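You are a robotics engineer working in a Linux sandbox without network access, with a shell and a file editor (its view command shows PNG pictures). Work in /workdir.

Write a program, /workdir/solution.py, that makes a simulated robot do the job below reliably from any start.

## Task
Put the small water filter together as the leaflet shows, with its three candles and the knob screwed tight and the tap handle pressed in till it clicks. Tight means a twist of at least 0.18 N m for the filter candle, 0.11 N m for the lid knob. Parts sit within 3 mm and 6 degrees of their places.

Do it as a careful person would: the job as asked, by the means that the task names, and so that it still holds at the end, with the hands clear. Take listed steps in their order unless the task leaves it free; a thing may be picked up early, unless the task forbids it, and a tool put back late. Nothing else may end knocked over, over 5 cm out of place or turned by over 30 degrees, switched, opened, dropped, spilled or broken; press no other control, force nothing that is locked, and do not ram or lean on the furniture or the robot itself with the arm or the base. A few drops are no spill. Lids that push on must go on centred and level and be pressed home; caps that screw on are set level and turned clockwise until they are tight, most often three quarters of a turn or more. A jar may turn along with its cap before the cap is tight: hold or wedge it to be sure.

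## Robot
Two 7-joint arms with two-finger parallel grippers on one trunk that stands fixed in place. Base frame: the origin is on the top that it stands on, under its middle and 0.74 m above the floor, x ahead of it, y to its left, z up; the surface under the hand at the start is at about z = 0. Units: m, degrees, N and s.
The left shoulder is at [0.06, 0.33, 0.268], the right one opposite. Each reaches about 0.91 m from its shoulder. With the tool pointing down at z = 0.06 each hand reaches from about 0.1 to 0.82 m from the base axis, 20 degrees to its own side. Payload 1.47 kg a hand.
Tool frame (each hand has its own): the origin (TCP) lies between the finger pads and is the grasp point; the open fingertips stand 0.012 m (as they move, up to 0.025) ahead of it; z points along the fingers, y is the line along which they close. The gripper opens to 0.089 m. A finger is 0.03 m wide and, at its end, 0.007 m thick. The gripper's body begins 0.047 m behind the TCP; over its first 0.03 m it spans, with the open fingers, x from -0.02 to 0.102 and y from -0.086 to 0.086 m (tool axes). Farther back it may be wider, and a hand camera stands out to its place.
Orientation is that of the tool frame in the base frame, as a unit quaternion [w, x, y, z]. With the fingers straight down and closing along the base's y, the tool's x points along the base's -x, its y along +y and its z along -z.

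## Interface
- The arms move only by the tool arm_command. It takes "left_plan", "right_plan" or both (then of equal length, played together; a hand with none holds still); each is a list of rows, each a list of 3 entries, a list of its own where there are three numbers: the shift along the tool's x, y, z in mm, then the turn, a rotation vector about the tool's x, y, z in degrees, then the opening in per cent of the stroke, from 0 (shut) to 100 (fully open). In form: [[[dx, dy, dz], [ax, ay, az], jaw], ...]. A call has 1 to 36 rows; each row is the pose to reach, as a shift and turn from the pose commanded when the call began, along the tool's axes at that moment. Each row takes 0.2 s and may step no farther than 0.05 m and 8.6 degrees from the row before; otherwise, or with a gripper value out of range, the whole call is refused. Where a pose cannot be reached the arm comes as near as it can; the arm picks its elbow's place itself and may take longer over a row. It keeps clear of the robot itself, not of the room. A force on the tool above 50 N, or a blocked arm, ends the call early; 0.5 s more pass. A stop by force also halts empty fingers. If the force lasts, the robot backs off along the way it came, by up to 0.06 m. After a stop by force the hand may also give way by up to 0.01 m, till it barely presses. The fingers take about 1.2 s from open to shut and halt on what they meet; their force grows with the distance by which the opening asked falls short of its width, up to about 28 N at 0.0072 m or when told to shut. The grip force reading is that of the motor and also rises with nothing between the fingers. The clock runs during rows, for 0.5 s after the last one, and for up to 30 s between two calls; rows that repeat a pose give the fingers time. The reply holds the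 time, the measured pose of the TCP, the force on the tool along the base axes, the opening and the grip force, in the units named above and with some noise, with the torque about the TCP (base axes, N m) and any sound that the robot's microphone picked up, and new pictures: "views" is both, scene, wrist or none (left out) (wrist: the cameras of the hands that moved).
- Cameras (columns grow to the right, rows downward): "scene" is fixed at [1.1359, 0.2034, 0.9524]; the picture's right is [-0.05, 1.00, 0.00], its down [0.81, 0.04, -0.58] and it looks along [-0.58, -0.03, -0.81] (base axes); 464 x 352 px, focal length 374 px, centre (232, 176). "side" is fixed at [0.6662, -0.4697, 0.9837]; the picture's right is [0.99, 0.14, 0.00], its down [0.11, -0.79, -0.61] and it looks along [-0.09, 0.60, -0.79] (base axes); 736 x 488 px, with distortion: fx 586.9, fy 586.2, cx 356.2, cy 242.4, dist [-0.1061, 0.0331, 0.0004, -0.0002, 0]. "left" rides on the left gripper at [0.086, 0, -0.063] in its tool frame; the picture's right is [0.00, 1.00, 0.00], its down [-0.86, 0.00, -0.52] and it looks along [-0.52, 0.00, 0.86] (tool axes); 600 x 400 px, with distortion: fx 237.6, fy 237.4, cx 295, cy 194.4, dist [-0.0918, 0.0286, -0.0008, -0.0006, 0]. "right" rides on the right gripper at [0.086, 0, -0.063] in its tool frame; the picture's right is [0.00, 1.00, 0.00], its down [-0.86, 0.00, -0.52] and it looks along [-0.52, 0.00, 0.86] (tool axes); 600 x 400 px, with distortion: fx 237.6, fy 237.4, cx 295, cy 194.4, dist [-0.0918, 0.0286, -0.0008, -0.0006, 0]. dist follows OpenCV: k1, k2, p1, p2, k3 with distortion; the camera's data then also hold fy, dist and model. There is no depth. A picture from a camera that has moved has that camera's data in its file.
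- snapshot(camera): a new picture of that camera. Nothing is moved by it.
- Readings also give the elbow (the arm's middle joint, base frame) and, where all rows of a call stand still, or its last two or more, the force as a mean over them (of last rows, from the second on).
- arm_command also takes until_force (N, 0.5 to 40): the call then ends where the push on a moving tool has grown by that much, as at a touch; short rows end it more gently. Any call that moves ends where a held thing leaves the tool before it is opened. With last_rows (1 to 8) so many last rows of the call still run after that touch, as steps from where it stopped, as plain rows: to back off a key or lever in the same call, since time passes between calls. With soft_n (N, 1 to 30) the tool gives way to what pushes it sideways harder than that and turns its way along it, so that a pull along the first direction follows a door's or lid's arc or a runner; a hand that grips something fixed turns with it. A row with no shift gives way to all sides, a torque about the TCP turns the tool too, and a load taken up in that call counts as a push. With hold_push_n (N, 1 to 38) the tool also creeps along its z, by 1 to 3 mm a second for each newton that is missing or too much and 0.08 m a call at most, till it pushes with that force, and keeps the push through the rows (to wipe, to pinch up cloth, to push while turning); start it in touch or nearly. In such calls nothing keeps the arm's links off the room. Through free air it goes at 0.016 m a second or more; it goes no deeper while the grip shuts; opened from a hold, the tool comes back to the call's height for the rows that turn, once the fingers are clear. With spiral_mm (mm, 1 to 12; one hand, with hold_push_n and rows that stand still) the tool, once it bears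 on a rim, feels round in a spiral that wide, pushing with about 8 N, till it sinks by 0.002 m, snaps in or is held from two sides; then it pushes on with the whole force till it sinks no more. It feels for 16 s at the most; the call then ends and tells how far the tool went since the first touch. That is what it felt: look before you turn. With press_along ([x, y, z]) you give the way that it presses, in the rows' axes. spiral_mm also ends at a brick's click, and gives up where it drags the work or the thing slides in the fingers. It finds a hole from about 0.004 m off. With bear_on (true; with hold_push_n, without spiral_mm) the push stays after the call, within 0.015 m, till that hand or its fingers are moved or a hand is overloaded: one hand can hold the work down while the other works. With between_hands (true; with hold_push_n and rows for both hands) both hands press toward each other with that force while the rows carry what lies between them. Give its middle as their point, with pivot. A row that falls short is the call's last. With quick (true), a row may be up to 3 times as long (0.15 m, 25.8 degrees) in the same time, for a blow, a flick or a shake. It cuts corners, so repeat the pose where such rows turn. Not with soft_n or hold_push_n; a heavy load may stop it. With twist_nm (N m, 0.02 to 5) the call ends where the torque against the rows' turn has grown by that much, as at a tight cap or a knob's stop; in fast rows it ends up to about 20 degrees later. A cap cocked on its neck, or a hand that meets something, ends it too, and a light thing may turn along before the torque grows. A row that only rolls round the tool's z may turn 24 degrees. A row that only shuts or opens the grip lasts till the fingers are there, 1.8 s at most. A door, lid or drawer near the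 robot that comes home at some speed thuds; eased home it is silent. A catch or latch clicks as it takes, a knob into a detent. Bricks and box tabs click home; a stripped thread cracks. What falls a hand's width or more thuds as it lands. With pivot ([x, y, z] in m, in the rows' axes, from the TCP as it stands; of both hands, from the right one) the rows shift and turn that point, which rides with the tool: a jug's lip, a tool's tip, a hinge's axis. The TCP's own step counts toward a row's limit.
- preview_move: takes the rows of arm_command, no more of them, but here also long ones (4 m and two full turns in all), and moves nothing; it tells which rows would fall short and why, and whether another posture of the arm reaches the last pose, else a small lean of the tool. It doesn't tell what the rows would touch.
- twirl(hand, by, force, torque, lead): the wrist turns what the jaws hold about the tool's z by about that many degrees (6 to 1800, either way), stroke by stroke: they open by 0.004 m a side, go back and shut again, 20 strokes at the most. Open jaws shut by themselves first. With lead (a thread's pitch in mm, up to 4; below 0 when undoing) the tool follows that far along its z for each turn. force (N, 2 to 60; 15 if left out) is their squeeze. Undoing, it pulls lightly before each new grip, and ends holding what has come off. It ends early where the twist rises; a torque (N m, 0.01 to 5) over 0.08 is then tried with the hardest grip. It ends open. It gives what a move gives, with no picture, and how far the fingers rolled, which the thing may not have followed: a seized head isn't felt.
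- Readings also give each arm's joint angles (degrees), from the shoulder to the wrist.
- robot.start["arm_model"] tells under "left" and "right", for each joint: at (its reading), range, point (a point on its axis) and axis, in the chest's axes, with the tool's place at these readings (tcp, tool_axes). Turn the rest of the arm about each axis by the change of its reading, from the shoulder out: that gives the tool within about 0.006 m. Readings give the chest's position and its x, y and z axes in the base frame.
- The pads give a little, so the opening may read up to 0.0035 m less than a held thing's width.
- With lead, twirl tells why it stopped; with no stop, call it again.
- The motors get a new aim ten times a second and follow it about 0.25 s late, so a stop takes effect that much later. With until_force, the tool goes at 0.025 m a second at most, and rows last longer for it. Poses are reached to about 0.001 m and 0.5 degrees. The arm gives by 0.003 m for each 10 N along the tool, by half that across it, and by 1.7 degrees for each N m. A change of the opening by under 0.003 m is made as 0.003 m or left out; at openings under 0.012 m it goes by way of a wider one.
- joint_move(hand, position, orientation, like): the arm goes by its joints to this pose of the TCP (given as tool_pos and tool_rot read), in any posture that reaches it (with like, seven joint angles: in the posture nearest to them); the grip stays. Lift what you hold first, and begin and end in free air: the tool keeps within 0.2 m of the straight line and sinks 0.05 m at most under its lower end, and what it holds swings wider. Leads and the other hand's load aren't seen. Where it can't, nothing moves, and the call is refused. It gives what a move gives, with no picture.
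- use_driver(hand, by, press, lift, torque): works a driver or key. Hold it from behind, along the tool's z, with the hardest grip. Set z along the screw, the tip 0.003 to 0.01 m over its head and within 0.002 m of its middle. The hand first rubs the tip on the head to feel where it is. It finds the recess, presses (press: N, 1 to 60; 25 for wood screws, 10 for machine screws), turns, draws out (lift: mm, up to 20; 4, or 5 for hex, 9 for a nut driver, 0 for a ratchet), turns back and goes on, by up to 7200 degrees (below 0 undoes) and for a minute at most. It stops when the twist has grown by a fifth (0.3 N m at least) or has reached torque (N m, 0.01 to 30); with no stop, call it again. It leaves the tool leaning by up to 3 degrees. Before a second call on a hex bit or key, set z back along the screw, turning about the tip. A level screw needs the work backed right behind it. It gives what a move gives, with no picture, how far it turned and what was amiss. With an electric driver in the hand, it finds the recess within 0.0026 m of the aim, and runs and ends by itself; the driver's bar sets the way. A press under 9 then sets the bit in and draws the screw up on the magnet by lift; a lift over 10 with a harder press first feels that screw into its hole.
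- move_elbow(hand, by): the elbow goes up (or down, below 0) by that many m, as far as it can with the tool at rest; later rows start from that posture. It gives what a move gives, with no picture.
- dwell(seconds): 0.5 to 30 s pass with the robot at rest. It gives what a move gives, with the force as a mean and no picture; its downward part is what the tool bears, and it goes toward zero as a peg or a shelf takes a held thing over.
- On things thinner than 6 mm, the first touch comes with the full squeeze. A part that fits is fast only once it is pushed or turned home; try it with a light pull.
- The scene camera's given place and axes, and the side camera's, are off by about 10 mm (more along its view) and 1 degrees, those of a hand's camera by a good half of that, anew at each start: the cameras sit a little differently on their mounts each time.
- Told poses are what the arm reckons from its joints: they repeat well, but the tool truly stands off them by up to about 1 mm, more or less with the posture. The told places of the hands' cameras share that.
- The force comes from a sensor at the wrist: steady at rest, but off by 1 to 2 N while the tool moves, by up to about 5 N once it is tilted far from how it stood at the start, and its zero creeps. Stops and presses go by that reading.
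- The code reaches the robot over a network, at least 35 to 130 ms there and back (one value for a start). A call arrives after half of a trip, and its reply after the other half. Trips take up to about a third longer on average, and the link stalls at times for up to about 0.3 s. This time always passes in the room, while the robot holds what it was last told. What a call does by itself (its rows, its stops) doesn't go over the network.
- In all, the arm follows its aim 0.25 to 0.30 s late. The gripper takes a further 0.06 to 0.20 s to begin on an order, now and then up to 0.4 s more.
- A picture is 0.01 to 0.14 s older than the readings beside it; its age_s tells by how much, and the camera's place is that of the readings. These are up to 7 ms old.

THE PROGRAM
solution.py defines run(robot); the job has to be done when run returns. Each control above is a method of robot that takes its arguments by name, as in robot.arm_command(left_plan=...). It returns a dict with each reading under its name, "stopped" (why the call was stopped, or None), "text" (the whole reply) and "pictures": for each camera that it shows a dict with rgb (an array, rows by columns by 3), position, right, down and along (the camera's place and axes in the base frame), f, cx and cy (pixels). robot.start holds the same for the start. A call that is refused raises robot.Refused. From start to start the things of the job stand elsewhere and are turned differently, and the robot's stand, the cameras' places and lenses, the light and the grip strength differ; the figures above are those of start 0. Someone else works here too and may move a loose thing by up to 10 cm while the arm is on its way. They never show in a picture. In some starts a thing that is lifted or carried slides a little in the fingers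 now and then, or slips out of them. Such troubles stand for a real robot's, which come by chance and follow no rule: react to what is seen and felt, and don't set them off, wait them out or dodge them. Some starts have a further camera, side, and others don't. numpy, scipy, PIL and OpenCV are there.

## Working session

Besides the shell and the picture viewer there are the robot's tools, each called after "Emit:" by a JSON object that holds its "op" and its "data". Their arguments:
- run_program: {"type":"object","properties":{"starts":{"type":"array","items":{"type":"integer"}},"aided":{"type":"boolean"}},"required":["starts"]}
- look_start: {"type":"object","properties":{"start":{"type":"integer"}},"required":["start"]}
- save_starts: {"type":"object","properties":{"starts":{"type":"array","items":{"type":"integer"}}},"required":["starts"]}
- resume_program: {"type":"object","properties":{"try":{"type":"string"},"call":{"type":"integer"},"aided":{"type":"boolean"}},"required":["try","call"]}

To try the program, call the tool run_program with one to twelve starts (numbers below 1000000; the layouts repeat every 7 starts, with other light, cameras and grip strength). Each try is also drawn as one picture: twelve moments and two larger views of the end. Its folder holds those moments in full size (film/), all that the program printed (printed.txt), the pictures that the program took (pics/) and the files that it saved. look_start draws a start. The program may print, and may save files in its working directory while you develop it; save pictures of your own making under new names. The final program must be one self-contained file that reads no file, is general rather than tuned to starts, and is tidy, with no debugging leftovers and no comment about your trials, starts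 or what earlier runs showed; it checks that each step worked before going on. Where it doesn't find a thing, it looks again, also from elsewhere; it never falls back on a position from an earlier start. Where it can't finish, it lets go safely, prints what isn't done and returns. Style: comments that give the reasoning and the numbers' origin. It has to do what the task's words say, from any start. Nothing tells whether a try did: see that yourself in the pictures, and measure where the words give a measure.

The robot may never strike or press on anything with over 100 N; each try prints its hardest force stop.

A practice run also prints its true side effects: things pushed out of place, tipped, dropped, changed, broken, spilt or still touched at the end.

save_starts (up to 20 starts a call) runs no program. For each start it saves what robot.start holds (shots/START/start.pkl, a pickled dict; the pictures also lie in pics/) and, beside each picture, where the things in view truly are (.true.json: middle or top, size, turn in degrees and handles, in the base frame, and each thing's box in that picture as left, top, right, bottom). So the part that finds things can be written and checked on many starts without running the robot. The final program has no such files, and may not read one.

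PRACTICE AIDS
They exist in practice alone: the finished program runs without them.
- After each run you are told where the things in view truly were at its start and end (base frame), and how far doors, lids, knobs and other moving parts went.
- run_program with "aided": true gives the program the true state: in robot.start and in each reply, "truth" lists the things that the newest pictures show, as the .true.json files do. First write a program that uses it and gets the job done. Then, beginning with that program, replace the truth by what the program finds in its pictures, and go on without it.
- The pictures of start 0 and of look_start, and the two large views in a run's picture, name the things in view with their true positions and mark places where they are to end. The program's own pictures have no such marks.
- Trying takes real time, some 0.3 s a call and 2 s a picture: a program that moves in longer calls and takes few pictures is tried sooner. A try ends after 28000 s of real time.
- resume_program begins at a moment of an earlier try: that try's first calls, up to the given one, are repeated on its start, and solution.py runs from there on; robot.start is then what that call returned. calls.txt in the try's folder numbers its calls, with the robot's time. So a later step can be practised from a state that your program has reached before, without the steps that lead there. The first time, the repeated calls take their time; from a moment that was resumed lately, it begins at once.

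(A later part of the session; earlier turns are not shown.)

```bash
cd /workdir; cat src/b_vision.py src/c_parts.py
```

```text
# ---------------------------------------------------------------------------------------------
# Pictures of the left hand camera
# ---------------------------------------------------------------------------------------------

CAMERA_AT = (0.086, 0.063)      # ahead of the TCP along the tool's x, and above it
FINGER_ROW = 225                # below this picture row the fingers may be in view


class Eye:
    """What has to be learnt about the camera: its true mounting, and the table's colour in it."""

    def __init__(self, picture, arm):
        # The pictures' told places lie some 2 mm off those that the told tool poses imply. It is the
        # tool that has to meet the things, so the camera is placed from the tool's pose.
        self.place = arm.rot.T @ (picture["position"] - arm.pos)
        self.axes = Rotation.from_matrix(arm.rot.T @ np.stack([picture[k] for k in ("right", "down", "along")], 1)).as_matrix()
        self.mount = np.zeros(6)    # shift along the camera's own axes, and turn about them in radians
        self.table = np.ones(3)

    def learn_table(self, pictures):
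        """The table is the one large surface that is greener than it is red."""
        pixels = np.concatenate([cv2.blur(p["rgb"], (5, 5))[:FINGER_ROW:4, ::4].reshape(-1, 3) for p in pictures])
        pixels = pixels[pixels[:, 1] > 40].astype(float)
        redness = np.log((pixels[:, 0] + 3) / (pixels[:, 1] + 3))
        split = np.percentile(redness, [15, 85]).mean()
        self.table = np.median(pixels[redness < split], axis=0)


def ramp(value, low, high):
    return np.clip((value - low) / (high - low), 0, 1)


class View:
    """One picture, with layers that tell its colours apart, measured against the table's colour."""

    def __init__(self, picture, eye, gap=0.0):
        """gap: the width of the strip between the fingers that is to be used too."""
        self.picture, self.eye, self.gap = picture, eye, gap
        self.tool_pos, self.tool_rot = picture["tool"]
        rgb = cv2.GaussianBlur(picture["rgb"].astype(np.float32), (0, 0), 0.8)
        r, g, b = np.moveaxis((rgb + 3) / (eye.table + 3).astype(np.float32), -1, 0)
        red, blue, light = np.log(r / g), np.log(b / g), np.log(g)
        # Against the table, grey things have a log red of 0.2 and black ones a log light of -1.5;
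        # seals have a red of 1.2; hard blue plastic has a blue of 0.55, the clear chamber one of 0.08.
        black = ramp(light, -0.9, -1.2) * ramp(red, 0.7, 0.5) * ramp(blue, 0.35, 0.25)
        tint = ramp(blue - red, 0.05, 0.11) * ramp(blue, 0.35, 0.25)
        grey = ramp(red, 0.06, 0.12) * ramp(red, 0.7, 0.5) * ramp(blue, 0.35, 0.25)
        self.layers = {
            "table": ramp(red, 0.12, 0.06) * ramp(blue - red, 0.11, 0.05) * (1 - black),
            "grey": np.maximum(grey, black), "pale": grey * (1 - black), "black": black, "tint": tint,
            "red": ramp(red, 0.5, 0.8), "blue": ramp(blue, 0.25, 0.4),
            "spot": grey * ramp(light - cv2.blur(light, (25, 25)), 0.1, 0.25),
            # Edges are traced in layers that mix linearly, so that blur doesn't move them.
            # "warm" and "cold" vanish on the table whatever the shadows on it.
            "warm": (r - g) * 4, "cold": (b - r) * 3, "light": g, "dark": -g}

    @property
    def pos(self):
        return self.tool_pos + self.tool_rot @ (self.eye.place + self.eye.axes @ self.eye.mount[:3])

    @property
    def rot(self):
        return self.tool_rot @ self.eye.axes @ Rotation.from_rotvec(self.eye.mount[3:]).as_matrix()

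    def project(self, points):
        p = self.picture
        q = (points - self.pos) @ self.rot
        depth = np.maximum(q[..., 2], 1e-3)
        x, y = np.clip(q[..., 0] / depth, -2, 2), np.clip(q[..., 1] / depth, -2, 2)
        k1, k2, p1, p2, k3 = p.get("dist", np.zeros(5))
        s = x * x + y * y
        gain = 1 + s * (k1 + s * (k2 + s * k3))
        return np.stack([p["cx"] + p["f"] * (x * gain + 2 * p1 * x * y + p2 * (s + 2 * x * x)),
                         p["cy"] + p.get("fy", p["f"]) * (y * gain + p1 * (s + 2 * y * y) + 2 * p2 * x * y)], -1)

    def shows(self, pixels):
        u, v = pixels[..., 0], pixels[..., 1]
        rows, columns = self.picture["rgb"].shape[:2]
        clear = v < FINGER_ROW
        if self.gap:
            tips = self.project(self.tool_pos + np.array([(0, side * self.gap / 2, 0.025) for side in (-1, 1)]) @ self.tool_rot.T)
            clear = clear | (u > tips[0, 0]) & (u < tips[1, 0])
        return clear & (u > 2) & (u < columns - 3) & (v > 2) & (v < rows - 3)

    def sample(self, layer, pixels):
        return ndimage.map_coordinates(self.layers[layer], [pixels[..., 1], pixels[..., 0]], order=1, mode="nearest")


# ---------------------------------------------------------------------------------------------
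# Finding things roughly: all pictures are laid on level planes, where a thing's colours
# coincide only at its true place and height.
# ---------------------------------------------------------------------------------------------

CELL = 3 * MM
GRID = np.stack(np.meshgrid(np.arange(0.0, 0.95, CELL), np.arange(-0.45, 0.72, CELL), indexing="ij"), -1)


class Survey:
    def __init__(self, views):
        self.views, self.planes = views, {}

    def plane(self, layer, z):
        """The layer's weighted sum over all views on the plane at height z, and the weights."""
        if z not in self.planes:
            self.planes[z] = []
            for view in self.views:
                points = np.dstack([GRID, np.full(GRID.shape[:2], z)])
                pixels = view.project(points).astype(np.float32)
                rays = points - view.pos
                steep = -rays[..., 2] / np.linalg.norm(rays, axis=-1)
                # Slanting looks count for little: in them tall things hide their neighbours.
                self.planes[z].append((pixels, (view.shows(pixels) * ramp(steep, 0.45, 1) ** 2).astype(np.float32)))
        total = sum(weight * cv2.remap(view.layers[layer], pixels, None, cv2.INTER_LINEAR)
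                    for view, (pixels, weight) in zip(self.views, self.planes[z]))
        return total, sum(weight for _, weight in self.planes[z])

    def share(self, layer, inner, outer, z):
        """For every cell: how much of the ring around it, at height z, is of that colour."""
        steps = np.arange(-math.ceil(outer / CELL), math.ceil(outer / CELL) + 1) * CELL
        radius = np.hypot(*np.meshgrid(steps, steps))
        ring = ((radius >= inner) & (radius <= outer)).astype(np.float32)
        total, weight = (cv2.filter2D(m, -1, ring / ring.sum(), borderType=cv2.BORDER_CONSTANT)
                         for m in self.plane(layer, z))
        return total / (weight + 0.02)

    def score(self, marks, foot=0.0):
        """marks: (colour, inner radius, outer radius, height, share), lengths in mm.

        The share is what to expect of that colour; one below 0 is what rules the place out."""
        return np.prod([np.clip(self.share(layer, inner * MM, outer * MM, foot + z * MM) / share + (share < 0), 0, 1)
                        for layer, inner, outer, z, share in marks], axis=0)


def cells_within(xy, radius):
    return np.linalg.norm(GRID - xy, axis=-1) < radius


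def peak(score):
    """The best cell's score, and the middle of the cells around it that are nearly as good."""
    best = np.unravel_index(np.argmax(score), score.shape)
    weight = np.clip(score - 0.85 * score[best], 0, None) * cells_within(GRID[best], 0.012) + 1e-12
    return float(score[best]), (GRID * weight[..., None]).sum((0, 1)) / weight.sum()


# ---------------------------------------------------------------------------------------------
# Measuring things finely: known edges are traced in the pictures and the pose is fitted to them.
# A pose is x, y, z (of the thing's foot), its yaw, and its tilts about x and y.
# ---------------------------------------------------------------------------------------------

X, Y, Z, YAW, TILT_X, TILT_Y = range(6)


class Edge:
    """Points of an edge with level outward normals. The layer is higher inside than outside.

    Where the wall below the edge faces the camera, the outline is that wall's foot, `wall` lower."""

    def __init__(self, points, normals, layer, wall=0.0):
        self.points, self.normals, self.layer, self.wall = np.array(points), np.array(normals), layer, wall


def circle(radius, z, layer, wall=0.0, centre=(0, 0), hole=False, arc=(0, 360)):
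    """Lengths in mm. A hole's layer is higher outside its edge."""
    angles = np.radians(np.linspace(*arc, max(12, round(radius * (arc[1] - arc[0]) / 360 * 0.8)), endpoint=False))
    normals = np.stack([np.cos(angles), np.sin(angles), 0 * angles], 1)
    return Edge((point(centre, z) + radius * normals) * MM, -normals if hole else normals, layer,
                wall and wall * MM)


def polygon(corners, z, layer, wall=0.0, along=(0.25, 0.42, 0.58, 0.75)):
    corners = np.array(corners, float)
    sides = list(zip(corners, np.roll(corners, -1, axis=0)))
    return Edge([point(a + (b - a) * t, z) * MM for a, b in sides for t in along],
                [point(unit(bearing(b - a) - 90), 0) for a, b in sides for _ in along], layer, wall and wall * MM)


def pose_axes(pose):
    return turn([1, 0, 0], pose[TILT_X]) @ turn([0, 1, 0], pose[TILT_Y]) @ turn(UP, pose[YAW])


def place(view, edge, pose):
    """The points of an edge that this view can see: in the thing's frame, in the room, and their normals."""
    axes = pose_axes(pose)
    points, normals = edge.points.copy(), edge.normals @ axes.T
    facing = ((view.pos - pose[:3] - points @ axes.T) * normals).sum(1) > 0
    if edge.wall is None:
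        points, normals = points[~facing], normals[~facing]
    else:
        points[facing, 2] -= edge.wall
    return points, pose[:3] + points @ axes.T, normals


def contrast(views, outline, pose, shifts=np.zeros((1, 3))):
    """For each shift of the pose: how much the layers fall off across the outline."""
    total = np.zeros(len(shifts))
    for view in views:
        for edge in outline:
            _, world, normals = place(view, edge, pose)
            inner, outer = (view.project(world + shifts[:, None] + side * normals) for side in (-2.5 * MM, 2.5 * MM))
            drop = np.clip(view.sample(edge.layer, inner) - view.sample(edge.layer, outer), -0.4, 0.4)
            total += (drop * view.shows(inner) * view.shows(outer)).sum(1) / len(edge.points)
    return total


def trace(view, edge, pose, reach):
    """Where the edge truly runs in the picture, looking up to `reach` to either side of it.

    Returns the model's points, the pixels found for them, the metres along the normal that a
    step in the picture stands for, and how many points were in view."""
    points, world, normals = place(view, edge, pose)
    tangents = np.cross(pose_axes(pose)[:, 2], normals)
    step, span = 0.2 * MM, 5
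    offsets = np.arange(-round(reach / step) - span, round(reach / step) + span + 1) * step
    strip = (world[:, None, None] + offsets[:, None, None] * normals[:, None, None]
             + np.array([-1, 0, 1])[:, None] * MM * tangents[:, None, None])
    pixels = view.project(strip)
    seen = view.shows(pixels).all((1, 2))
    profile = view.sample(edge.layer, pixels).mean(2)
    drop = profile[:, :-2 * span] - profile[:, 2 * span:]
    offsets = offsets[span:-span]
    best = np.argmax(drop * np.exp(-0.4 * (offsets / reach) ** 2), axis=1)
    rows = np.arange(len(best))
    found = seen & (best > 0) & (best < len(offsets) - 1) & (drop[rows, best] > 0.06)
    # The middle of the slope's top part is steadier than its highest sample.
    top = np.clip(drop - 0.6 * drop[rows, best][:, None], 0, None) * (abs(offsets - offsets[best][:, None]) < 1.5 * MM)
    offset = (top * offsets).sum(1) / (top.sum(1) + 1e-9)
    at = view.project(world + offset[:, None] * normals)
    run = view.project(world + offset[:, None] * normals + MM * tangents) - at
    across = np.stack([run[:, 1], -run[:, 0]], 1)
    gauge = ((view.project(world + (offset[:, None] + MM) * normals) - at) * across).sum(1)
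    return points[found], at[found], across[found] * (MM / gauge[found])[:, None], int(seen.sum())


def fit(views, things, free, reaches=(6, 3, 2), eye=None):
    """Fit the `free` entries of the poses of things = [(edges, pose)], and the eye's mounting if given.

    Returns the poses and, for each, the least share of any edge's points that lie on the model."""
    poses = np.array([pose for _, pose in things], float)
    edges = [(k, edge) for k, (outline, _) in enumerate(things) for edge in outline]
    free, scale = list(free), np.array([MM, MM, MM, 1, 1, 1])
    for reach in reaches:
        traces = [(n, k, view, *trace(view, edge, poses[k], reach * MM))
                  for n, (k, edge) in enumerate(edges) for view in views]
        first, mount = poses.copy(), eye and eye.mount.copy()

        def misses(x):
            # Blur and bevels make an edge seem a little wider or narrower all round: x[n] allows for it.
            shifts = x[len(edges):len(edges) + len(things) * len(free)].reshape(len(things), -1)
            poses[:, free] = first[:, free] + shifts * scale[free]
            if eye:
                eye.mount = mount + x[-6:] * np.repeat([MM, 0.005], 3)
            frames = [pose_axes(pose).T for pose in poses]
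            return [((view.project(poses[k, :3] + points @ frames[k]) - at) * gauge).sum(1) / MM + x[n]
                    for n, k, view, points, at, gauge, _ in traces]

        count = len(edges) + len(things) * len(free) + (6 if eye else 0)
        pull = np.where(np.arange(count) < len(edges), 2.0, 0.01)
        x = least_squares(lambda x: np.concatenate(misses(x) + [pull * x]), np.zeros(count),
                          loss="cauchy", f_scale=reach / 8, max_nfev=30).x
        result = misses(x)
    hits, seen = np.zeros(len(edges)), np.zeros(len(edges))
    for (n, *_, in_view), miss in zip(traces, result):
        hits[n] += (abs(miss) < 0.7).sum() * (abs(x[n]) < 2.2)
        seen[n] += in_view
    shares = hits / np.maximum(seen, 6)
    return poses, [min(s for (k, _), s in zip(edges, shares) if k == thing) for thing in range(len(things))]


def measure(views, outline, pose, free=(X, Y), slack=0.0, period=None):
    """Fit one thing that may be `slack` off the given pose (twice that in height), and turned anyhow if a period is given."""
    pose = np.array(pose, float)
    steps = [np.arange(-far, far + MM, 2 * MM) if axis in free else [0] for axis, far in ((X, slack), (Y, slack), (Z, 2 * slack))]
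    shifts = np.array([(x, y, z) for x in steps[X] for y in steps[Y] for z in steps[Z]])
    yaws = np.arange(0, period, 4) if period else [pose[YAW]]
    table = np.array([contrast(views, outline, [*pose[:3], yaw, *pose[4:]], shifts) for yaw in yaws])
    row, column = np.unravel_index(np.argmax(table), table.shape)
    pose[:3], pose[YAW] = pose[:3] + shifts[column], yaws[row]
    poses, shares = fit(views, [(outline, pose)], free, (4, 2.5, 2))
    return poses[0], shares[0]


# ---------------------------------------------------------------------------------------------
# The parts. Their sizes, in mm, were measured in calibrated pictures.
# ---------------------------------------------------------------------------------------------

TAP_OUT = 117.5     # from the tank's axis to the tap's bore
STUD_OUT = 36       # from the plate's middle to each of its three studs
STUDS = [STUD_OUT * unit(angle) for angle in (0, 120, 240)]
HEXAGON = [14 * unit(angle) for angle in range(-30, 330, 60)]


class Grip:
    """tip: the fingertips' height above the part's foot. width: the part's there. opening: the
    fingers' on their way there. yaws: the tool's, counted from the part's."""

    def __init__(self, tip, width, opening, yaws=range(0, 360, 10)):
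        self.tip, self.width, self.opening, self.yaws = tip * MM, width * MM, opening * MM, yaws


class Kind:
    """radius, height: its bulk. marks: see Survey.score. outline: its edges. grips: the best first.
    period: the turn after which it looks the same, if its yaw matters. neck: above which height it is how slim."""

    def __init__(self, name, radius, height, marks, outline, grips=(), period=None, neck=None):
        self.name, self.radius, self.height = name, radius * MM, height * MM
        self.marks, self.outline, self.grips, self.period = marks, outline, grips, period
        self.posts = np.array([(radius, neck[0]), (neck[1], height)] if neck else [(radius, height)]) * MM


TANK = Kind("tank", 72, 135, [("grey", 0, 66, 135, 1), ("grey", 58, 68, 135, 1), ("table", 77, 86, 135, 0.8)],
            [circle(72, 135, "warm")])
CHAMBER = Kind("chamber", 67.5, 115, [("tint", 60, 66, 15, 0.75), ("tint", 60, 66, 100, 0.75), ("table", 72, 80, 100, 0.5)],
               [circle(67.5, 115, "cold", 115)], [Grip(95, 4.8, 24)])
STRAINER = Kind("strainer", 70, 24, [("grey", 0, 66, 24, 1), ("pale", 0, 45, 8, 0.9), ("table", 76, 85, 24, 0.9)],
                [circle(70, 24, "warm", None)], [Grip(8, 14, 32)])
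GASKET = Kind("gasket", 67, 9, [("black", 61, 66, 8, 0.8), ("black", 0, 50, 8, -1)],
              [circle(67, 9, "dark", None), circle(59.5, 9, "dark", 9, hole=True)], [Grip(3, 8.8, 22)])
PLATE = Kind("plate", 72, 34, [("pale", 0, 66, 24, 1), ("spot", 31, 41, 24, 0.15), ("table", 77, 86, 24, 0.9)],
             [circle(72, 30, "warm")] + [circle(6, 30, "light", None, stud) for stud in STUDS],
             [Grip(17.5, 14, 30, range(0, 360, 60))], 120)      # the fingers pass between the studs
LID = Kind("lid", 72, 44, [("pale", 0, 69, 8, 1), ("spot", 25, 60, 8, -0.15), ("table", 77, 86, 8, 0.9)],
           [circle(72, 12, "warm", 3)], [Grip(21.5, 17.5, 36)], neck=(17, 9))
CARTRIDGE = Kind("cartridge", 32, 97, [("grey", 0, 29, 35, 1), ("pale", 0, 5, 86, 1), ("table", 40, 48, 24, 0.8)],
                 [circle(32, 35, "warm", None)], [Grip(70, 14, 36)], neck=(35, 7))
CANDLE = Kind("candle", 20, 86, [("blue", 0, 10, 86, 1), ("pale", 0, 12, 35, 0.5), ("table", 27, 34, 86, 0.5)],
              [circle(20, 72, "warm", None), polygon(HEXAGON, 86, "cold", None)], [Grip(48, 38.4, 54)], 60, (72, 14))
SEAL = Kind("seal", 15, 8, [("red", 7, 13, 8, 1), ("table", 21, 27, 0, 0.8)],
            [circle(15, 8, "warm", 8)], [Grip(1.7, 28.5, 44)])
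KNOB = Kind("knob", 17, 22, [("black", 0, 13, 15, 1), ("table", 24, 30, 15, 0.7)],
            [circle(16.7, 22, "dark", 22)], [Grip(6.5, 33.5, 48)])
HANDLE = Kind("handle", 19, 36, [("blue", 0, 6, 24, 1), ("table", 23, 29, 24, 0.8)],
              [polygon([(19, -5), (19, 5), (-19, 5), (-19, -5)], 36, "cold", 16, (0.08, 0.14, 0.2, 0.8, 0.86, 0.92))],
              [Grip(25, 38, 47, (90, 270)), Grip(25, 10, 20, (0, 180))], 180)

TAP = circle(11.3, 62, "dark", None, (TAP_OUT, 0), arc=(-130, 140))
STUD = circle(6, 0, "light", None)
STEM = circle(7, 97, "light", None)
HANDLE_IN_TAP = polygon([(TAP_OUT + 5, -19), (TAP_OUT + 5, 19), (TAP_OUT - 5, 19), (TAP_OUT - 5, -19)], 82, "cold", 16,
                        (0.08, 0.14, 0.2, 0.8, 0.86, 0.92))


class Part:
    def __init__(self, kind, pose):
        self.kind, self.pose = kind, np.array(pose, float)

    @property
    def xy(self):
        return self.pose[:2].copy()

    @property
    def top(self):
        return self.pose[Z] + self.kind.height

    @property
    def posts(self):
        return [(*self.xy, radius, self.pose[Z] + top) for radius, top in self.kind.posts]


def identify(survey, kind, others, foot=0.0, allowed=True):
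    """The likeliest place for such a part, off the other parts, where its edges are found too."""
    score = survey.score(kind.marks, foot) * allowed
    for other in others:
        score[cells_within(other.xy, other.kind.radius + 0.7 * kind.radius)] = 0
    best, found = 0.58, None
    for _ in range(4):
        value, xy = peak(score)
        if value <= best:
            break
        score[cells_within(xy, max(0.02, kind.radius / 2))] = 0
        top = point(xy, foot + kind.height)
        views = sorted((view for view in survey.views if view.shows(view.project(top))),
                       key=lambda view: norm(view.pos[:2] - xy))[:3]
        pose, share = measure(views, kind.outline, [*xy, foot, 0, 0, 0], (X, Y, YAW), 6 * MM, kind.period)
        if value * (0.6 + 0.4 * share) > best:
            best, found = value * (0.6 + 0.4 * share), Part(kind, pose if share > 0.6 else [*xy, *pose[2:]])
    return found


def tap_direction(survey, xy):
    """The tap is the one black thing that stands out from the tank's wall, 40 to 60 mm up."""
    angles = np.arange(0, 360, 2)
    black = 0
    for out, z in ((92, 0.04), (TAP_OUT, 0.05)):
        cells = (xy + out * MM * np.array([unit(angle) for angle in angles]) - GRID[0, 0]) / CELL
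        black = black + ndimage.map_coordinates(survey.share("black", 0, 0.007, z), cells.T, order=1)
    return angles[np.argmax(ndimage.gaussian_filter1d(black, 1, mode="wrap"))]


LEAFLET = (0.42, 0.193, 0.265)      # its width, and how far its top edge lies behind and above its foot


def find_leaflet(survey):
    """The middle of the leaflet's foot and the way it leans: paper on its slope, table all round its foot."""
    width, depth, height = LEAFLET
    table = survey.share("table", 0, 0.012, 0)
    marks = [(table, a * width, -0.02) for a in (-0.45, -0.25, 0, 0.25, 0.45)]
    marks += [(table, a * (width / 2 + 0.025), 0.0) for a in (-1, 1)]
    for z in (0.024, 0.086):
        paper = survey.share("pale", 0, 0.012, z)
        marks += [(paper, a * width, z * depth / height) for a in (-0.46, -0.25, 0, 0.25, 0.46)]
    best = (0, None, None)
    for lean in range(0, 360, 3):
        score = sum(ndimage.shift(layer, np.round(-(unit(lean - 90) * along + unit(lean) * back) / CELL), order=0)
                    for layer, along, back in marks) / len(marks)
        best = max(best, (*peak(score), lean), key=lambda entry: entry[0])
    return best
```

```bash
cd /workdir; cat src/c2_fallen.py; sed -n 1,250p src/d_bench.py
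```

```text
# ---------------------------------------------------------------------------------------------
# Parts that have fallen over. They may lie anyhow, so their whole silhouettes are matched.
# ---------------------------------------------------------------------------------------------

def drum(radius, low, high, layer):
    return np.array([point(radius * unit(angle), z) for angle in range(0, 360, 30) for z in (low, high)]) * MM, layer


def tube(inner, outer, height, layer):
    return [(np.array([point(radius * unit(angle + step), z) for radius in (inner, outer) for step in (0, 30)
                       for z in (0, height)]) * MM, layer) for angle in range(0, 360, 30)]


class Shape:
    """pieces: convex solids and their colours. middle: the height of its bulk. rests: the tilts at
    which it can lie still. marks: as in Survey.score, but true however it lies.

    holds: where the pads' middle goes (across and along its axis), its width there and the opening.
    slant: a tilt from which it surely drops back onto its foot."""

    def __init__(self, pieces, middle, rests, marks, holds, slant):
        self.middle, self.rests, self.marks, self.slant = middle * MM, rests, marks, slant
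        self.pieces = [(points - self.middle * UP, layer) for points, layer in pieces]
        self.points = np.vstack([points for points, _ in self.pieces])
        self.holds = [(np.array([0, y, z - middle]) * MM, Grip(0, width, opening)) for y, z, width, opening in holds]

    def height(self, axes):
        """Of its middle, when it touches the table."""
        return -(self.points @ axes[2]).min()


BAR = np.array([(x, y, z) for x in (-5, 5) for y in (-19, 19) for z in (20, 36)]) * MM, "blue"
SHAPES = {
    CHAMBER: Shape(tube(64, 67.5, 115, "tint"), 57.5, (90,), [("tint", 0, 66, 67, 0.6), ("table", 90, 105, 67, 0.5)],
                   [(-64.5, 110, 7, 28), (64.5, 110, 7, 28)], 4),
    GASKET: Shape(tube(60, 68, 9, "black"), 4.5, (8, 15), [("black", 55, 71, 20, 0.4), ("black", 0, 45, 20, -1)],
                  [(-63, 15, 8.8, 22), (63, 15, 8.8, 22)], 4),
    PLATE: Shape([drum(68, 0, 9, "grey"), drum(73, 9, 30, "grey")], 17, (10,), PLATE.marks, [(0, 30, 14, 24)], 4),
    LID: Shape([drum(57, 0, 9, "grey"), drum(73, 9, 12, "grey")], 9, (10,), LID.marks, [(0, 33, 17.5, 32)], 4),
    STRAINER: Shape([drum(63, 0, 20, "grey"), drum(71, 20, 24, "grey")], 12, (10,), STRAINER.marks, [(0, 20, 14, 30)], 4),
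    CARTRIDGE: Shape([drum(32, 0, 35, "grey"), drum(7, 35, 97, "grey")], 17.5, (90, 112),
                     [("grey", 0, 18, 32, 1), ("table", 45, 60, 32, 0.6)], [(0, 75, 14, 28)], 10),
    CANDLE: Shape([drum(20, 0, 14, "blue"), drum(20, 14, 72, "pale"), drum(13, 72, 86, "blue")], 43, (90,),
                  [("pale", 0, 14, 25, 1), ("blue", 30, 42, 25, 0.2)], [(0, 55, 39, 50), (0, 35, 39, 50), (0, 92, 26, 36)], 4),
    SEAL: Shape([drum(15, 0, 8, "red")], 4, (90,), [("red", 0, 12, 12, 0.6)], [(0, 4, 27, 40)], 35),
    KNOB: Shape([drum(9, 0, 8, "grey"), drum(17, 8, 22, "grey")], 14, (39, 86, 180),
                [("black", 0, 14, 15, 0.7), ("table", 24, 30, 15, 0.6)], [(0, 15, 33, 45)], 10),
    HANDLE: Shape([drum(5.5, 0, 16, "blue"), drum(10.5, 16, 20, "blue"), BAR], 24, (110, 180),
                  [("blue", 0, 9, 12, 1), ("table", 26, 32, 12, 0.6)], [(0, 28, 38, 48)], 5)}
LEVELS = (0.0, 0.012, 0.024)    # the table, the lid or the plate's floor, and the strainer's rim


class Lying:
    """A part whose axis may be tilted toward a heading."""

    def __init__(self, kind, middle, heading, tilt):
        self.kind, self.shape, self.middle = kind, SHAPES[kind], np.array(middle, float)
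        self.heading, self.tilt = heading + 180 * (wrap(tilt) < 0), abs(wrap(tilt))
        self.xy, self.axes = self.middle[:2], turn(UP, self.heading) @ turn([0, 1, 0], self.tilt)
        self.foot = self.middle - self.shape.middle * self.axes[:, 2]

    @property
    def top(self):
        return self.middle[2] + self.shape.height(-self.axes)

    @property
    def posts(self):
        inset = min(self.kind.radius, self.kind.height / 2)
        return [(*(self.foot + along * self.axes[:, 2])[:2], self.kind.radius, self.top)
                for along in np.linspace(inset, self.kind.height - inset, 4)]

    def readings(self):
        """The part, and the other way to think of it if either end may be its top or it stands on its head."""
        if self.kind in (CHAMBER, SEAL) and self.tilt > 60:
            return [self, Lying(self.kind, self.middle, self.heading + 180, 180 - self.tilt)]
        if self.tilt > 150:
            return [Lying(self.kind, self.middle, self.heading + side, 180) for side in (0, 180)]
        return [self]


def likeness(views, part):
    """How well the part's silhouettes and the patches of its colours cover each other, from 0 to 1."""
    pieces = [(part.middle + points @ part.axes.T, layer) for points, layer in part.shape.pieces]
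    layers = sorted({layer for _, layer in pieces})
    scores = []
    for view in views:
        pieces.sort(key=lambda piece: -norm(piece[0].mean(0) - view.pos))
        pixels = view.project(np.vstack([points for points, _ in pieces]))
        low = np.clip(pixels.min(0) - 5, 0, None).astype(int)
        high = np.minimum(pixels.max(0) + 6, (view.picture["rgb"].shape[1], FINGER_ROW)).astype(int)
        if (high - low).min() < 8:
            return 0.0
        window = np.s_[low[1]:high[1], low[0]:high[0]]
        paint, first = np.zeros((high - low)[::-1], np.uint8), 0
        for points, layer in pieces:
            hull = cv2.convexHull(np.round((pixels[first:first + len(points)] - low) * 16).astype(np.int32))
            cv2.fillConvexPoly(paint, hull, 1 + layers.index(layer), cv2.LINE_8, 4)
            first += len(points)
        around = cv2.dilate(paint, np.ones((9, 9), np.uint8)) * (paint == 0)
        hit, spill = (sum(view.layers[layer][window][area == 1 + n].sum() for n, layer in enumerate(layers))
                      for area in (paint, around))
        scores.append(hit / (np.count_nonzero(paint) + spill + 1))
    return float(np.mean(scores))


def climb(score, start, steps, tries):
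    simplex = start + np.vstack([np.zeros(len(steps)), np.diag(steps)])
    best = minimize(lambda x: -score(x), start, method="Nelder-Mead", options=dict(initial_simplex=simplex, maxfev=tries))
    return -best.fun, best.x


def find_lie(views, kind, xy):
    """How a part near xy stands or lies: the likeness, and the part."""
    shape, found = SHAPES[kind], []
    for tilt, level in [(0, level) for level in LEVELS] + [(tilt, 0) for tilt in shape.rests]:
        z = level + shape.height(turn([0, 1, 0], tilt))

        def resting(x):
            return likeness(views, Lying(kind, point(x, z), x[2], tilt))

        def leaning(x):     # on a neighbour it may lie a little otherwise
            return likeness(views, Lying(kind, x[:3], *x[3:])) - 0.001 * abs(x[4] - tilt) - 2 * abs(x[2] - z) - level

        seeds = sorted(([*xy, heading] for heading in range(0, 360, 30)), key=resting)[-4 if tilt else -1:]
        _, (x, y, heading) = max((climb(resting, np.array(seed), (5 * MM, 5 * MM, 20), 60) for seed in seeds), key=lambda best: best[0])
        found.append(climb(leaning, np.array([x, y, z, heading, tilt]), (2 * MM, 2 * MM, 4 * MM, 8, 6), 150))
    value, pose = max(found, key=lambda best: best[0])
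    LOG("lie", kind.name, [(round(float(p[4])), round(float(v), 2)) for v, p in found], pose[:3] * 1000, pose[3:])
    return value, Lying(kind, pose[:3], *pose[3:])


def find_stray(survey, kind, allowed):
    """The likeliest place for a part that has been moved or has fallen, if it is in sight."""
    score, best, found = survey.score(SHAPES[kind].marks) * allowed, 0.3, None
    for _ in range(3):
        value, xy = peak(score)
        if value < best / 2:
            break
        score[cells_within(xy, max(0.025, kind.radius))] = 0
        views = sorted((view for view in survey.views if view.shows(view.project(point(xy, SHAPES[kind].middle)))),
                       key=lambda view: norm(view.pos[:2] - xy))[:4]
        LOG("stray", kind.name, round(value, 2), xy * 1000, len(views))
        if len(views) > 1:
            like, part = find_lie(views, kind, xy)
            like *= 0.7 + 0.3 * value
            if like > best and allowed[cells_within(part.xy, CELL)].any():
                best, found = like, part
    return found


# ---------------------------------------------------------------------------------------------
# The left arm among the things on the table: getting about, looking, picking up, putting down
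# ---------------------------------------------------------------------------------------------

# Hand places and yaws from which every spot of the table within reach is seen from several sides.
SURVEY = [(0.45, 0.30, 150), (0.58, 0.36, -150), (0.64, 0.40, -70), (0.66, 0.30, 20), (0.60, 0.05, -20),
          (0.55, 0.02, -110), (0.38, -0.10, -60), (0.33, 0.0, -170), (0.27, 0.02, 40), (0.40, 0.15, 100)]
SURVEY_Z = 0.33
ROBOT_POSTS = [(0, 0, 0.06, 1.0), (0.06, 0.33, 0.08, 0.35), (0.06, -0.33, 0.08, 0.35)]  # x, y, radius, top
LOOSE = [CHAMBER, GASKET, PLATE, LID, STRAINER, CARTRIDGE, *[CANDLE] * 3, *[SEAL] * 3, KNOB, HANDLE]


def hand_points(opening):
    """Points on the underside of the fingers, their links, the gripper's body and the camera."""
    tip, half = fingertip(opening) / MM, opening / 2 / MM
    rows = [(15, half, tip), (15, half + 7, tip), (15, half + 12.5, tip - 10), (7, half + 16, -18),
            (7, half + 33, -35), (7, half + 48, -50), (20, 50, -47), (20, 0, -47)]
    points = [(x * a, y * b, z) for x, y, z in rows for a in (-1, 0, 1) for b in (-1, 1)]
    points += [(x, y, z) for x, z in ((30, -47), (72, -55), (110, -60), (-56, -80)) for y in (-25, 0, 25)]
    return np.array(points) * MM


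def lowest(rot, opening):
    """The least height of the TCP over the table. The margin grows with the distance from the fingertips."""
    points = hand_points(opening)
    return (1.2 * MM + 0.03 * np.linalg.norm(points - fingertip(opening) * UP, axis=1) - points @ rot[2]).max()


class Bench:
    def __init__(self, robot):
        self.sounds = []
        readings = dict(robot.start, sounds=self.sounds)
        self.arm, self.helper = Arm(robot, "left", readings), Arm(robot, "right", readings)
        self.robot, self.eye = robot, Eye(robot.start["pictures"]["left"], self.arm)
        self.tank = self.leaflet = None
        self.loose, self.built, self.rounds = [], [], 0
        self.tabletop = np.zeros(GRID.shape[:2], bool)
        # The part in the fingers and its grip; its foot, its axes and its outermost points in the tool frame.
        self.held = self.grip = self.held_foot = self.held_axes = self.load = None

    # --- Getting about ---

    def room(self, points, ignore=()):
        """The least distance from these points to anything known. Things count as posts from the table up."""
        posts = ROBOT_POSTS + [post for part in self.loose + self.built if part not in ignore for post in part.posts]
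        if self.tank and self.tank not in ignore:
            posts += [(*self.tap, 0.02, 0.082), (*(0.3 * self.tank.xy + 0.7 * self.tap), 0.012, 0.05)]
        posts = np.array(posts)
        gaps = np.maximum(np.linalg.norm(points[:, None, :2] - posts[:, :2], axis=-1) - posts[:, 2],
                          points[:, None, 2] - posts[:, 3])
        if self.leaflet:
            (foot, lean), (width, depth, height) = self.leaflet, LEAFLET
            along, back = (points[:, :2] - foot) @ unit(lean - 90), (points[:, :2] - foot) @ unit(lean)
            above = (points[:, 2] * depth - back * height) / math.hypot(depth, height)
            gaps = np.append(gaps, np.max([abs(along) - width / 2, back - depth, above], axis=0))
        return gaps.min()

    def clearance(self, pos, rot, opening, ignore=()):
        return self.room(pos + hand_points(opening) @ rot.T, ignore)

    def margin(self, pos, rot, opening, ignore=()):
        """The room round a hand that may lean far, and so bring the wrist and the forearm low."""
        posture = self.arm.posture(pos, rot)
        if not posture.possible or abs(posture.roll) > 145:
            return -1.0
        return min(self.clearance(pos, rot, opening, ignore), posture.spare - 0.012,
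                   min(self.room(posture.links), posture.links[:, 2].min()) - LINK_RADIUS)

    @property
    def tap(self):
        return self.tank.xy + TAP_OUT * MM * unit(self.tank.pose[YAW])

    def within_reach(self, pos, rot):
        """The same place, drawn in toward the shoulder as far as the arm's length asks."""
        pos = np.array(pos, float)
        while self.arm.posture(pos, rot).spare < 0.015:
            pos[:2] -= 0.005 * unit(self.arm.outward(pos))
        return pos

    def overhead(self, pos, rot):
        """The place above pos where the hand and its load clear everything."""
        hang = 0.025 if self.held is None else max(0.025, -(self.load @ rot[2]).min())
        if min(-rot[2, 2], -self.arm.rot[2, 2]) < 0.96:     # a leaning hand sinks and swings on its way
            hang = 0.09 + (0 if self.held is None else np.linalg.norm(self.load, axis=1).max())
        height = max([LEAFLET[2]] + [part.top for part in self.built]) + hang + 0.025
        return self.within_reach(point(pos, max(pos[2], height)), rot)

    def rise(self):
        """Straight up past the neighbours first, since far out the arm has to draw in higher up."""
        arm = self.arm
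        start, top = arm.pos, self.overhead(arm.pos, arm.goal[1])
        if norm(top[:2] - start[:2]) > 0.01 and start[2] < 0.12:
            arm.move(self.within_reach(start + 0.11 * UP, arm.goal[1]))
        if top[2] - arm.pos[2] > 0.005:
            arm.move(top)

    def go(self, pos, rot, jaw=None):
        arm = self.arm
        swing = abs(arm.posture(pos, rot).angles - arm.read("joint angles"))[4:].max()
        near = norm(pos[:2] - arm.pos[:2]) < 0.1 and swing < 45 and arm.rot[:, 2] @ rot[:, 2] > 0.96 and self.held is None
        if not (near and all(self.clearance(arm.pos + t * (pos - arm.pos), r, arm.opening) > 0.006
                             for t, r in ((0, arm.rot), (0.33, arm.rot), (0.67, rot), (1, rot)))):
            self.rise()
            arm.travel(self.overhead(pos, rot), rot, pos)
        if norm(pos - arm.pos) > 3 * MM or jaw not in (None, arm.jaw):
            arm.move(pos, rot, jaw)

    # --- Looking ---

    def picture(self):
        self.arm.call("dwell", seconds=0.5)     # the picture is older than the readings: be at rest
        return dict(self.robot.snapshot(camera="left")["pictures"]["left"], tool=(self.arm.pos, self.arm.rot))

    def view(self):
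        return View(self.picture(), self.eye)

    def lookout(self, target, radius, rot, opening, aside=0.0):
        """The TCP's place from which a round thing is seen almost from above, whole and clear of the fingers.

        The picture ends 12 degrees behind straight down, so the camera stands just inside the thing's edge."""
        aside += 0.015 * wrap(self.rounds - 1, 3)       # after trouble, look from a little elsewhere
        camera = target + point(rot[:2, 0] * max(0.012, radius - 0.017), 0.14 + 0.7 * radius) + aside * rot[:, 1]
        pos = self.within_reach(camera - rot @ (CAMERA_AT[0], 0, -CAMERA_AT[1]), rot)
        while pos[2] < SURVEY_Z and self.clearance(pos, rot, opening) < 0.012:
            pos = self.within_reach(pos + 0.01 * UP, rot)
        return pos

    def look(self, target, radius, rot, jaw=None, aside=0.0):
        self.go(self.lookout(target, radius, rot, max(jaw or 0, self.arm.opening), aside), rot, jaw)
        return self.view()

    def look_twice(self, target, radius):
        """From two opposite sides, which gives heights and tilts and cancels the camera's own errors."""
        outward = self.arm.outward(target) + 35 * wrap(self.rounds - 1, 3)
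        sides = sorted((-90, 90), key=lambda side: abs(side - self.arm.read("joint angles")[6]))
        return [self.look(target, radius, tool_axes(outward + side)) for side in sides]

    def survey_pictures(self):
        """Each round after the first looks from somewhat different places."""
        pictures, shift = [], 0.025 * (self.rounds > 0) * unit(137 * self.rounds)
        for x, y, yaw in SURVEY:
            rot = tool_axes(yaw + 400 * shift[0])
            self.go(self.overhead(point(shift + (x, y), SURVEY_Z), rot), rot)
            pictures.append(self.picture())
        self.rounds += 1
        return pictures

    def calibrate(self, views, seals, reaches):
        """The camera's mounting is the one under which the seals stay put from view to view."""
        poses, shares = fit(views, [(SEAL.outline, pose) for pose in seals], (X, Y), reaches, self.eye)
        if np.median(shares) < 0.7:
            self.eye.mount = np.zeros(6)
            raise Trouble("the seals don't agree from view to view")
        return poses

    def get_bearings(self):
        """Calibrate the camera and find everything."""
        pictures = self.survey_pictures()
        self.eye.learn_table(pictures)
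        views = [View(picture, self.eye) for picture in pictures]
        sightings = []
        for view in views:
            score, peaks = Survey([view]).score(SEAL.marks), []
            for _ in range(3):
                peaks.append(peak(score))
                score[cells_within(peaks[-1][1], 0.025)] = 0
            sightings.append(peaks)
        seals = [[*xy, 0, 0, 0, 0] for value, xy in max(sightings, key=lambda peaks: sum(v for v, _ in peaks))]
        seals = self.calibrate(views, seals, (14, 9, 5, 2.5, 2))

        self.tank, self.built, self.loose = None, [], []
        missing = self.find_things(Survey(views))
        if missing:
            raise Trouble("not in sight: " + ", ".join(kind.name for kind in missing))

        # Near views, with the seals all over the picture, bring the error down to about 0.2 mm.
        middle = point(np.median(seals[:, :2], axis=0), 0.03)
        for side, radius, aside in ((150, 0.07, 0), (90, 0, 0.07), (30, 0.08, -0.07), (-30, 0, 0), (-90, 0.08, 0.07),
                                    (-150, 0.03, -0.07)):
            rot = tool_axes(self.arm.outward(middle) + side)
            views.append(self.look(middle + 0.7 * (0.08 - radius) * UP, radius, rot, aside=aside))
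        self.calibrate(views, seals, (3, 2))

    def find_filter(self, survey):
        """Find the tank, or follow it if it has been moved with all that is on it."""
        if self.tank is None:
            self.tank = identify(survey, TANK, [])
            if self.tank is None:
                raise Trouble("the tank is not in sight")
            self.tank.pose[YAW], self.built = tap_direction(survey, self.tank.xy), [self.tank]
            return
        top = [part for part in self.built if part.kind.radius > 0.06 and part.kind is not GASKET][-1]
        found = identify(survey, top.kind, [], top.pose[Z], cells_within(top.xy, 0.15))
        if found and norm(found.xy - top.xy) > 0.006:
            LOG("filter moved", (found.xy - top.xy) * 1000)
            old, turned = top.xy, wrap(tap_direction(survey, found.xy) - self.tank.pose[YAW])
            for part in self.built:
                part.pose[:2] = found.xy + turn(UP, turned)[:2, :2] @ (part.xy - old)
                part.pose[YAW] += turned

    def on_filter(self, part):
        return norm(part.xy - self.tank.xy) < TANK.radius

    def vacant(self, kind):
        """Where a stray part may be. Only coloured ones would show on the wide grey parts."""
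        posts = ROBOT_POSTS + self.tank.posts + [(*(self.tank.xy + t * (self.tap - self.tank.xy)), 0.018, 0) for t in (0.7, 0.85, 1)]
        for other in self.loose:
            if other.kind.radius < 0.06 or other.kind is not GASKET and kind in (CARTRIDGE, KNOB, PLATE, LID, STRAINER):
                posts += other.posts
        return self.tabletop & ~np.any([cells_within((x, y), radius) for x, y, radius, _ in posts], axis=0)

    def find_things(self, survey):
        """Find the leaflet, the filter and the loose parts; return the kinds of those not in sight.

        At first all stand upright. Later on, only those that are still in their places surely do."""
        value, *leaflet = find_leaflet(survey)
        self.leaflet = leaflet if value > 0.8 else self.leaflet
        first, before = self.tank is None, self.loose
        self.find_filter(survey)
        self.loose = [part for part in before if self.on_filter(part)]
        kinds, strays, missing = list(LOOSE), [], []
        for part in self.built[1:] + self.loose:
            kinds.remove(part.kind)
        for kind in kinds:
            others = self.built + [part for part in self.loose if {kind, part.kind} != {GASKET, STRAINER}]
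            places = [part for part in before if part.kind is kind and isinstance(part, Part)]
            allowed = first or np.any([cells_within(part.xy, 0.006) for part in places], axis=0)
            part = identify(survey, kind, others, 0.0, allowed)
            if kind is GASKET:      # it is handed over lying on the strainer's rim
                part = identify(survey, kind, others, STRAINER.height, allowed) or part
            if part and (first or any(norm(part.xy - old.xy) < 0.006 for old in places)):
                self.loose.append(part)
            else:
                strays.append(kind)
        self.tabletop |= ndimage.binary_closing(survey.share("table", 0, 0.01, 0) > 0.7, iterations=6)
        for part in self.loose:
            self.tabletop |= cells_within(part.xy, part.kind.radius + 0.02)
        for kind in strays:
            part = find_stray(survey, kind, self.vacant(kind))
            if part is None:
                missing.append(kind)
            else:
                self.loose.append(part)
        LOG("found", [(p.kind.name, np.round(p.xy * 1000).tolist(), round(getattr(p, "tilt", -1))) for p in self.loose], [k.name for k in missing])
        return missing

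    def look_round(self):
        self.find_things(Survey([View(picture, self.eye) for picture in self.survey_pictures()]))
```

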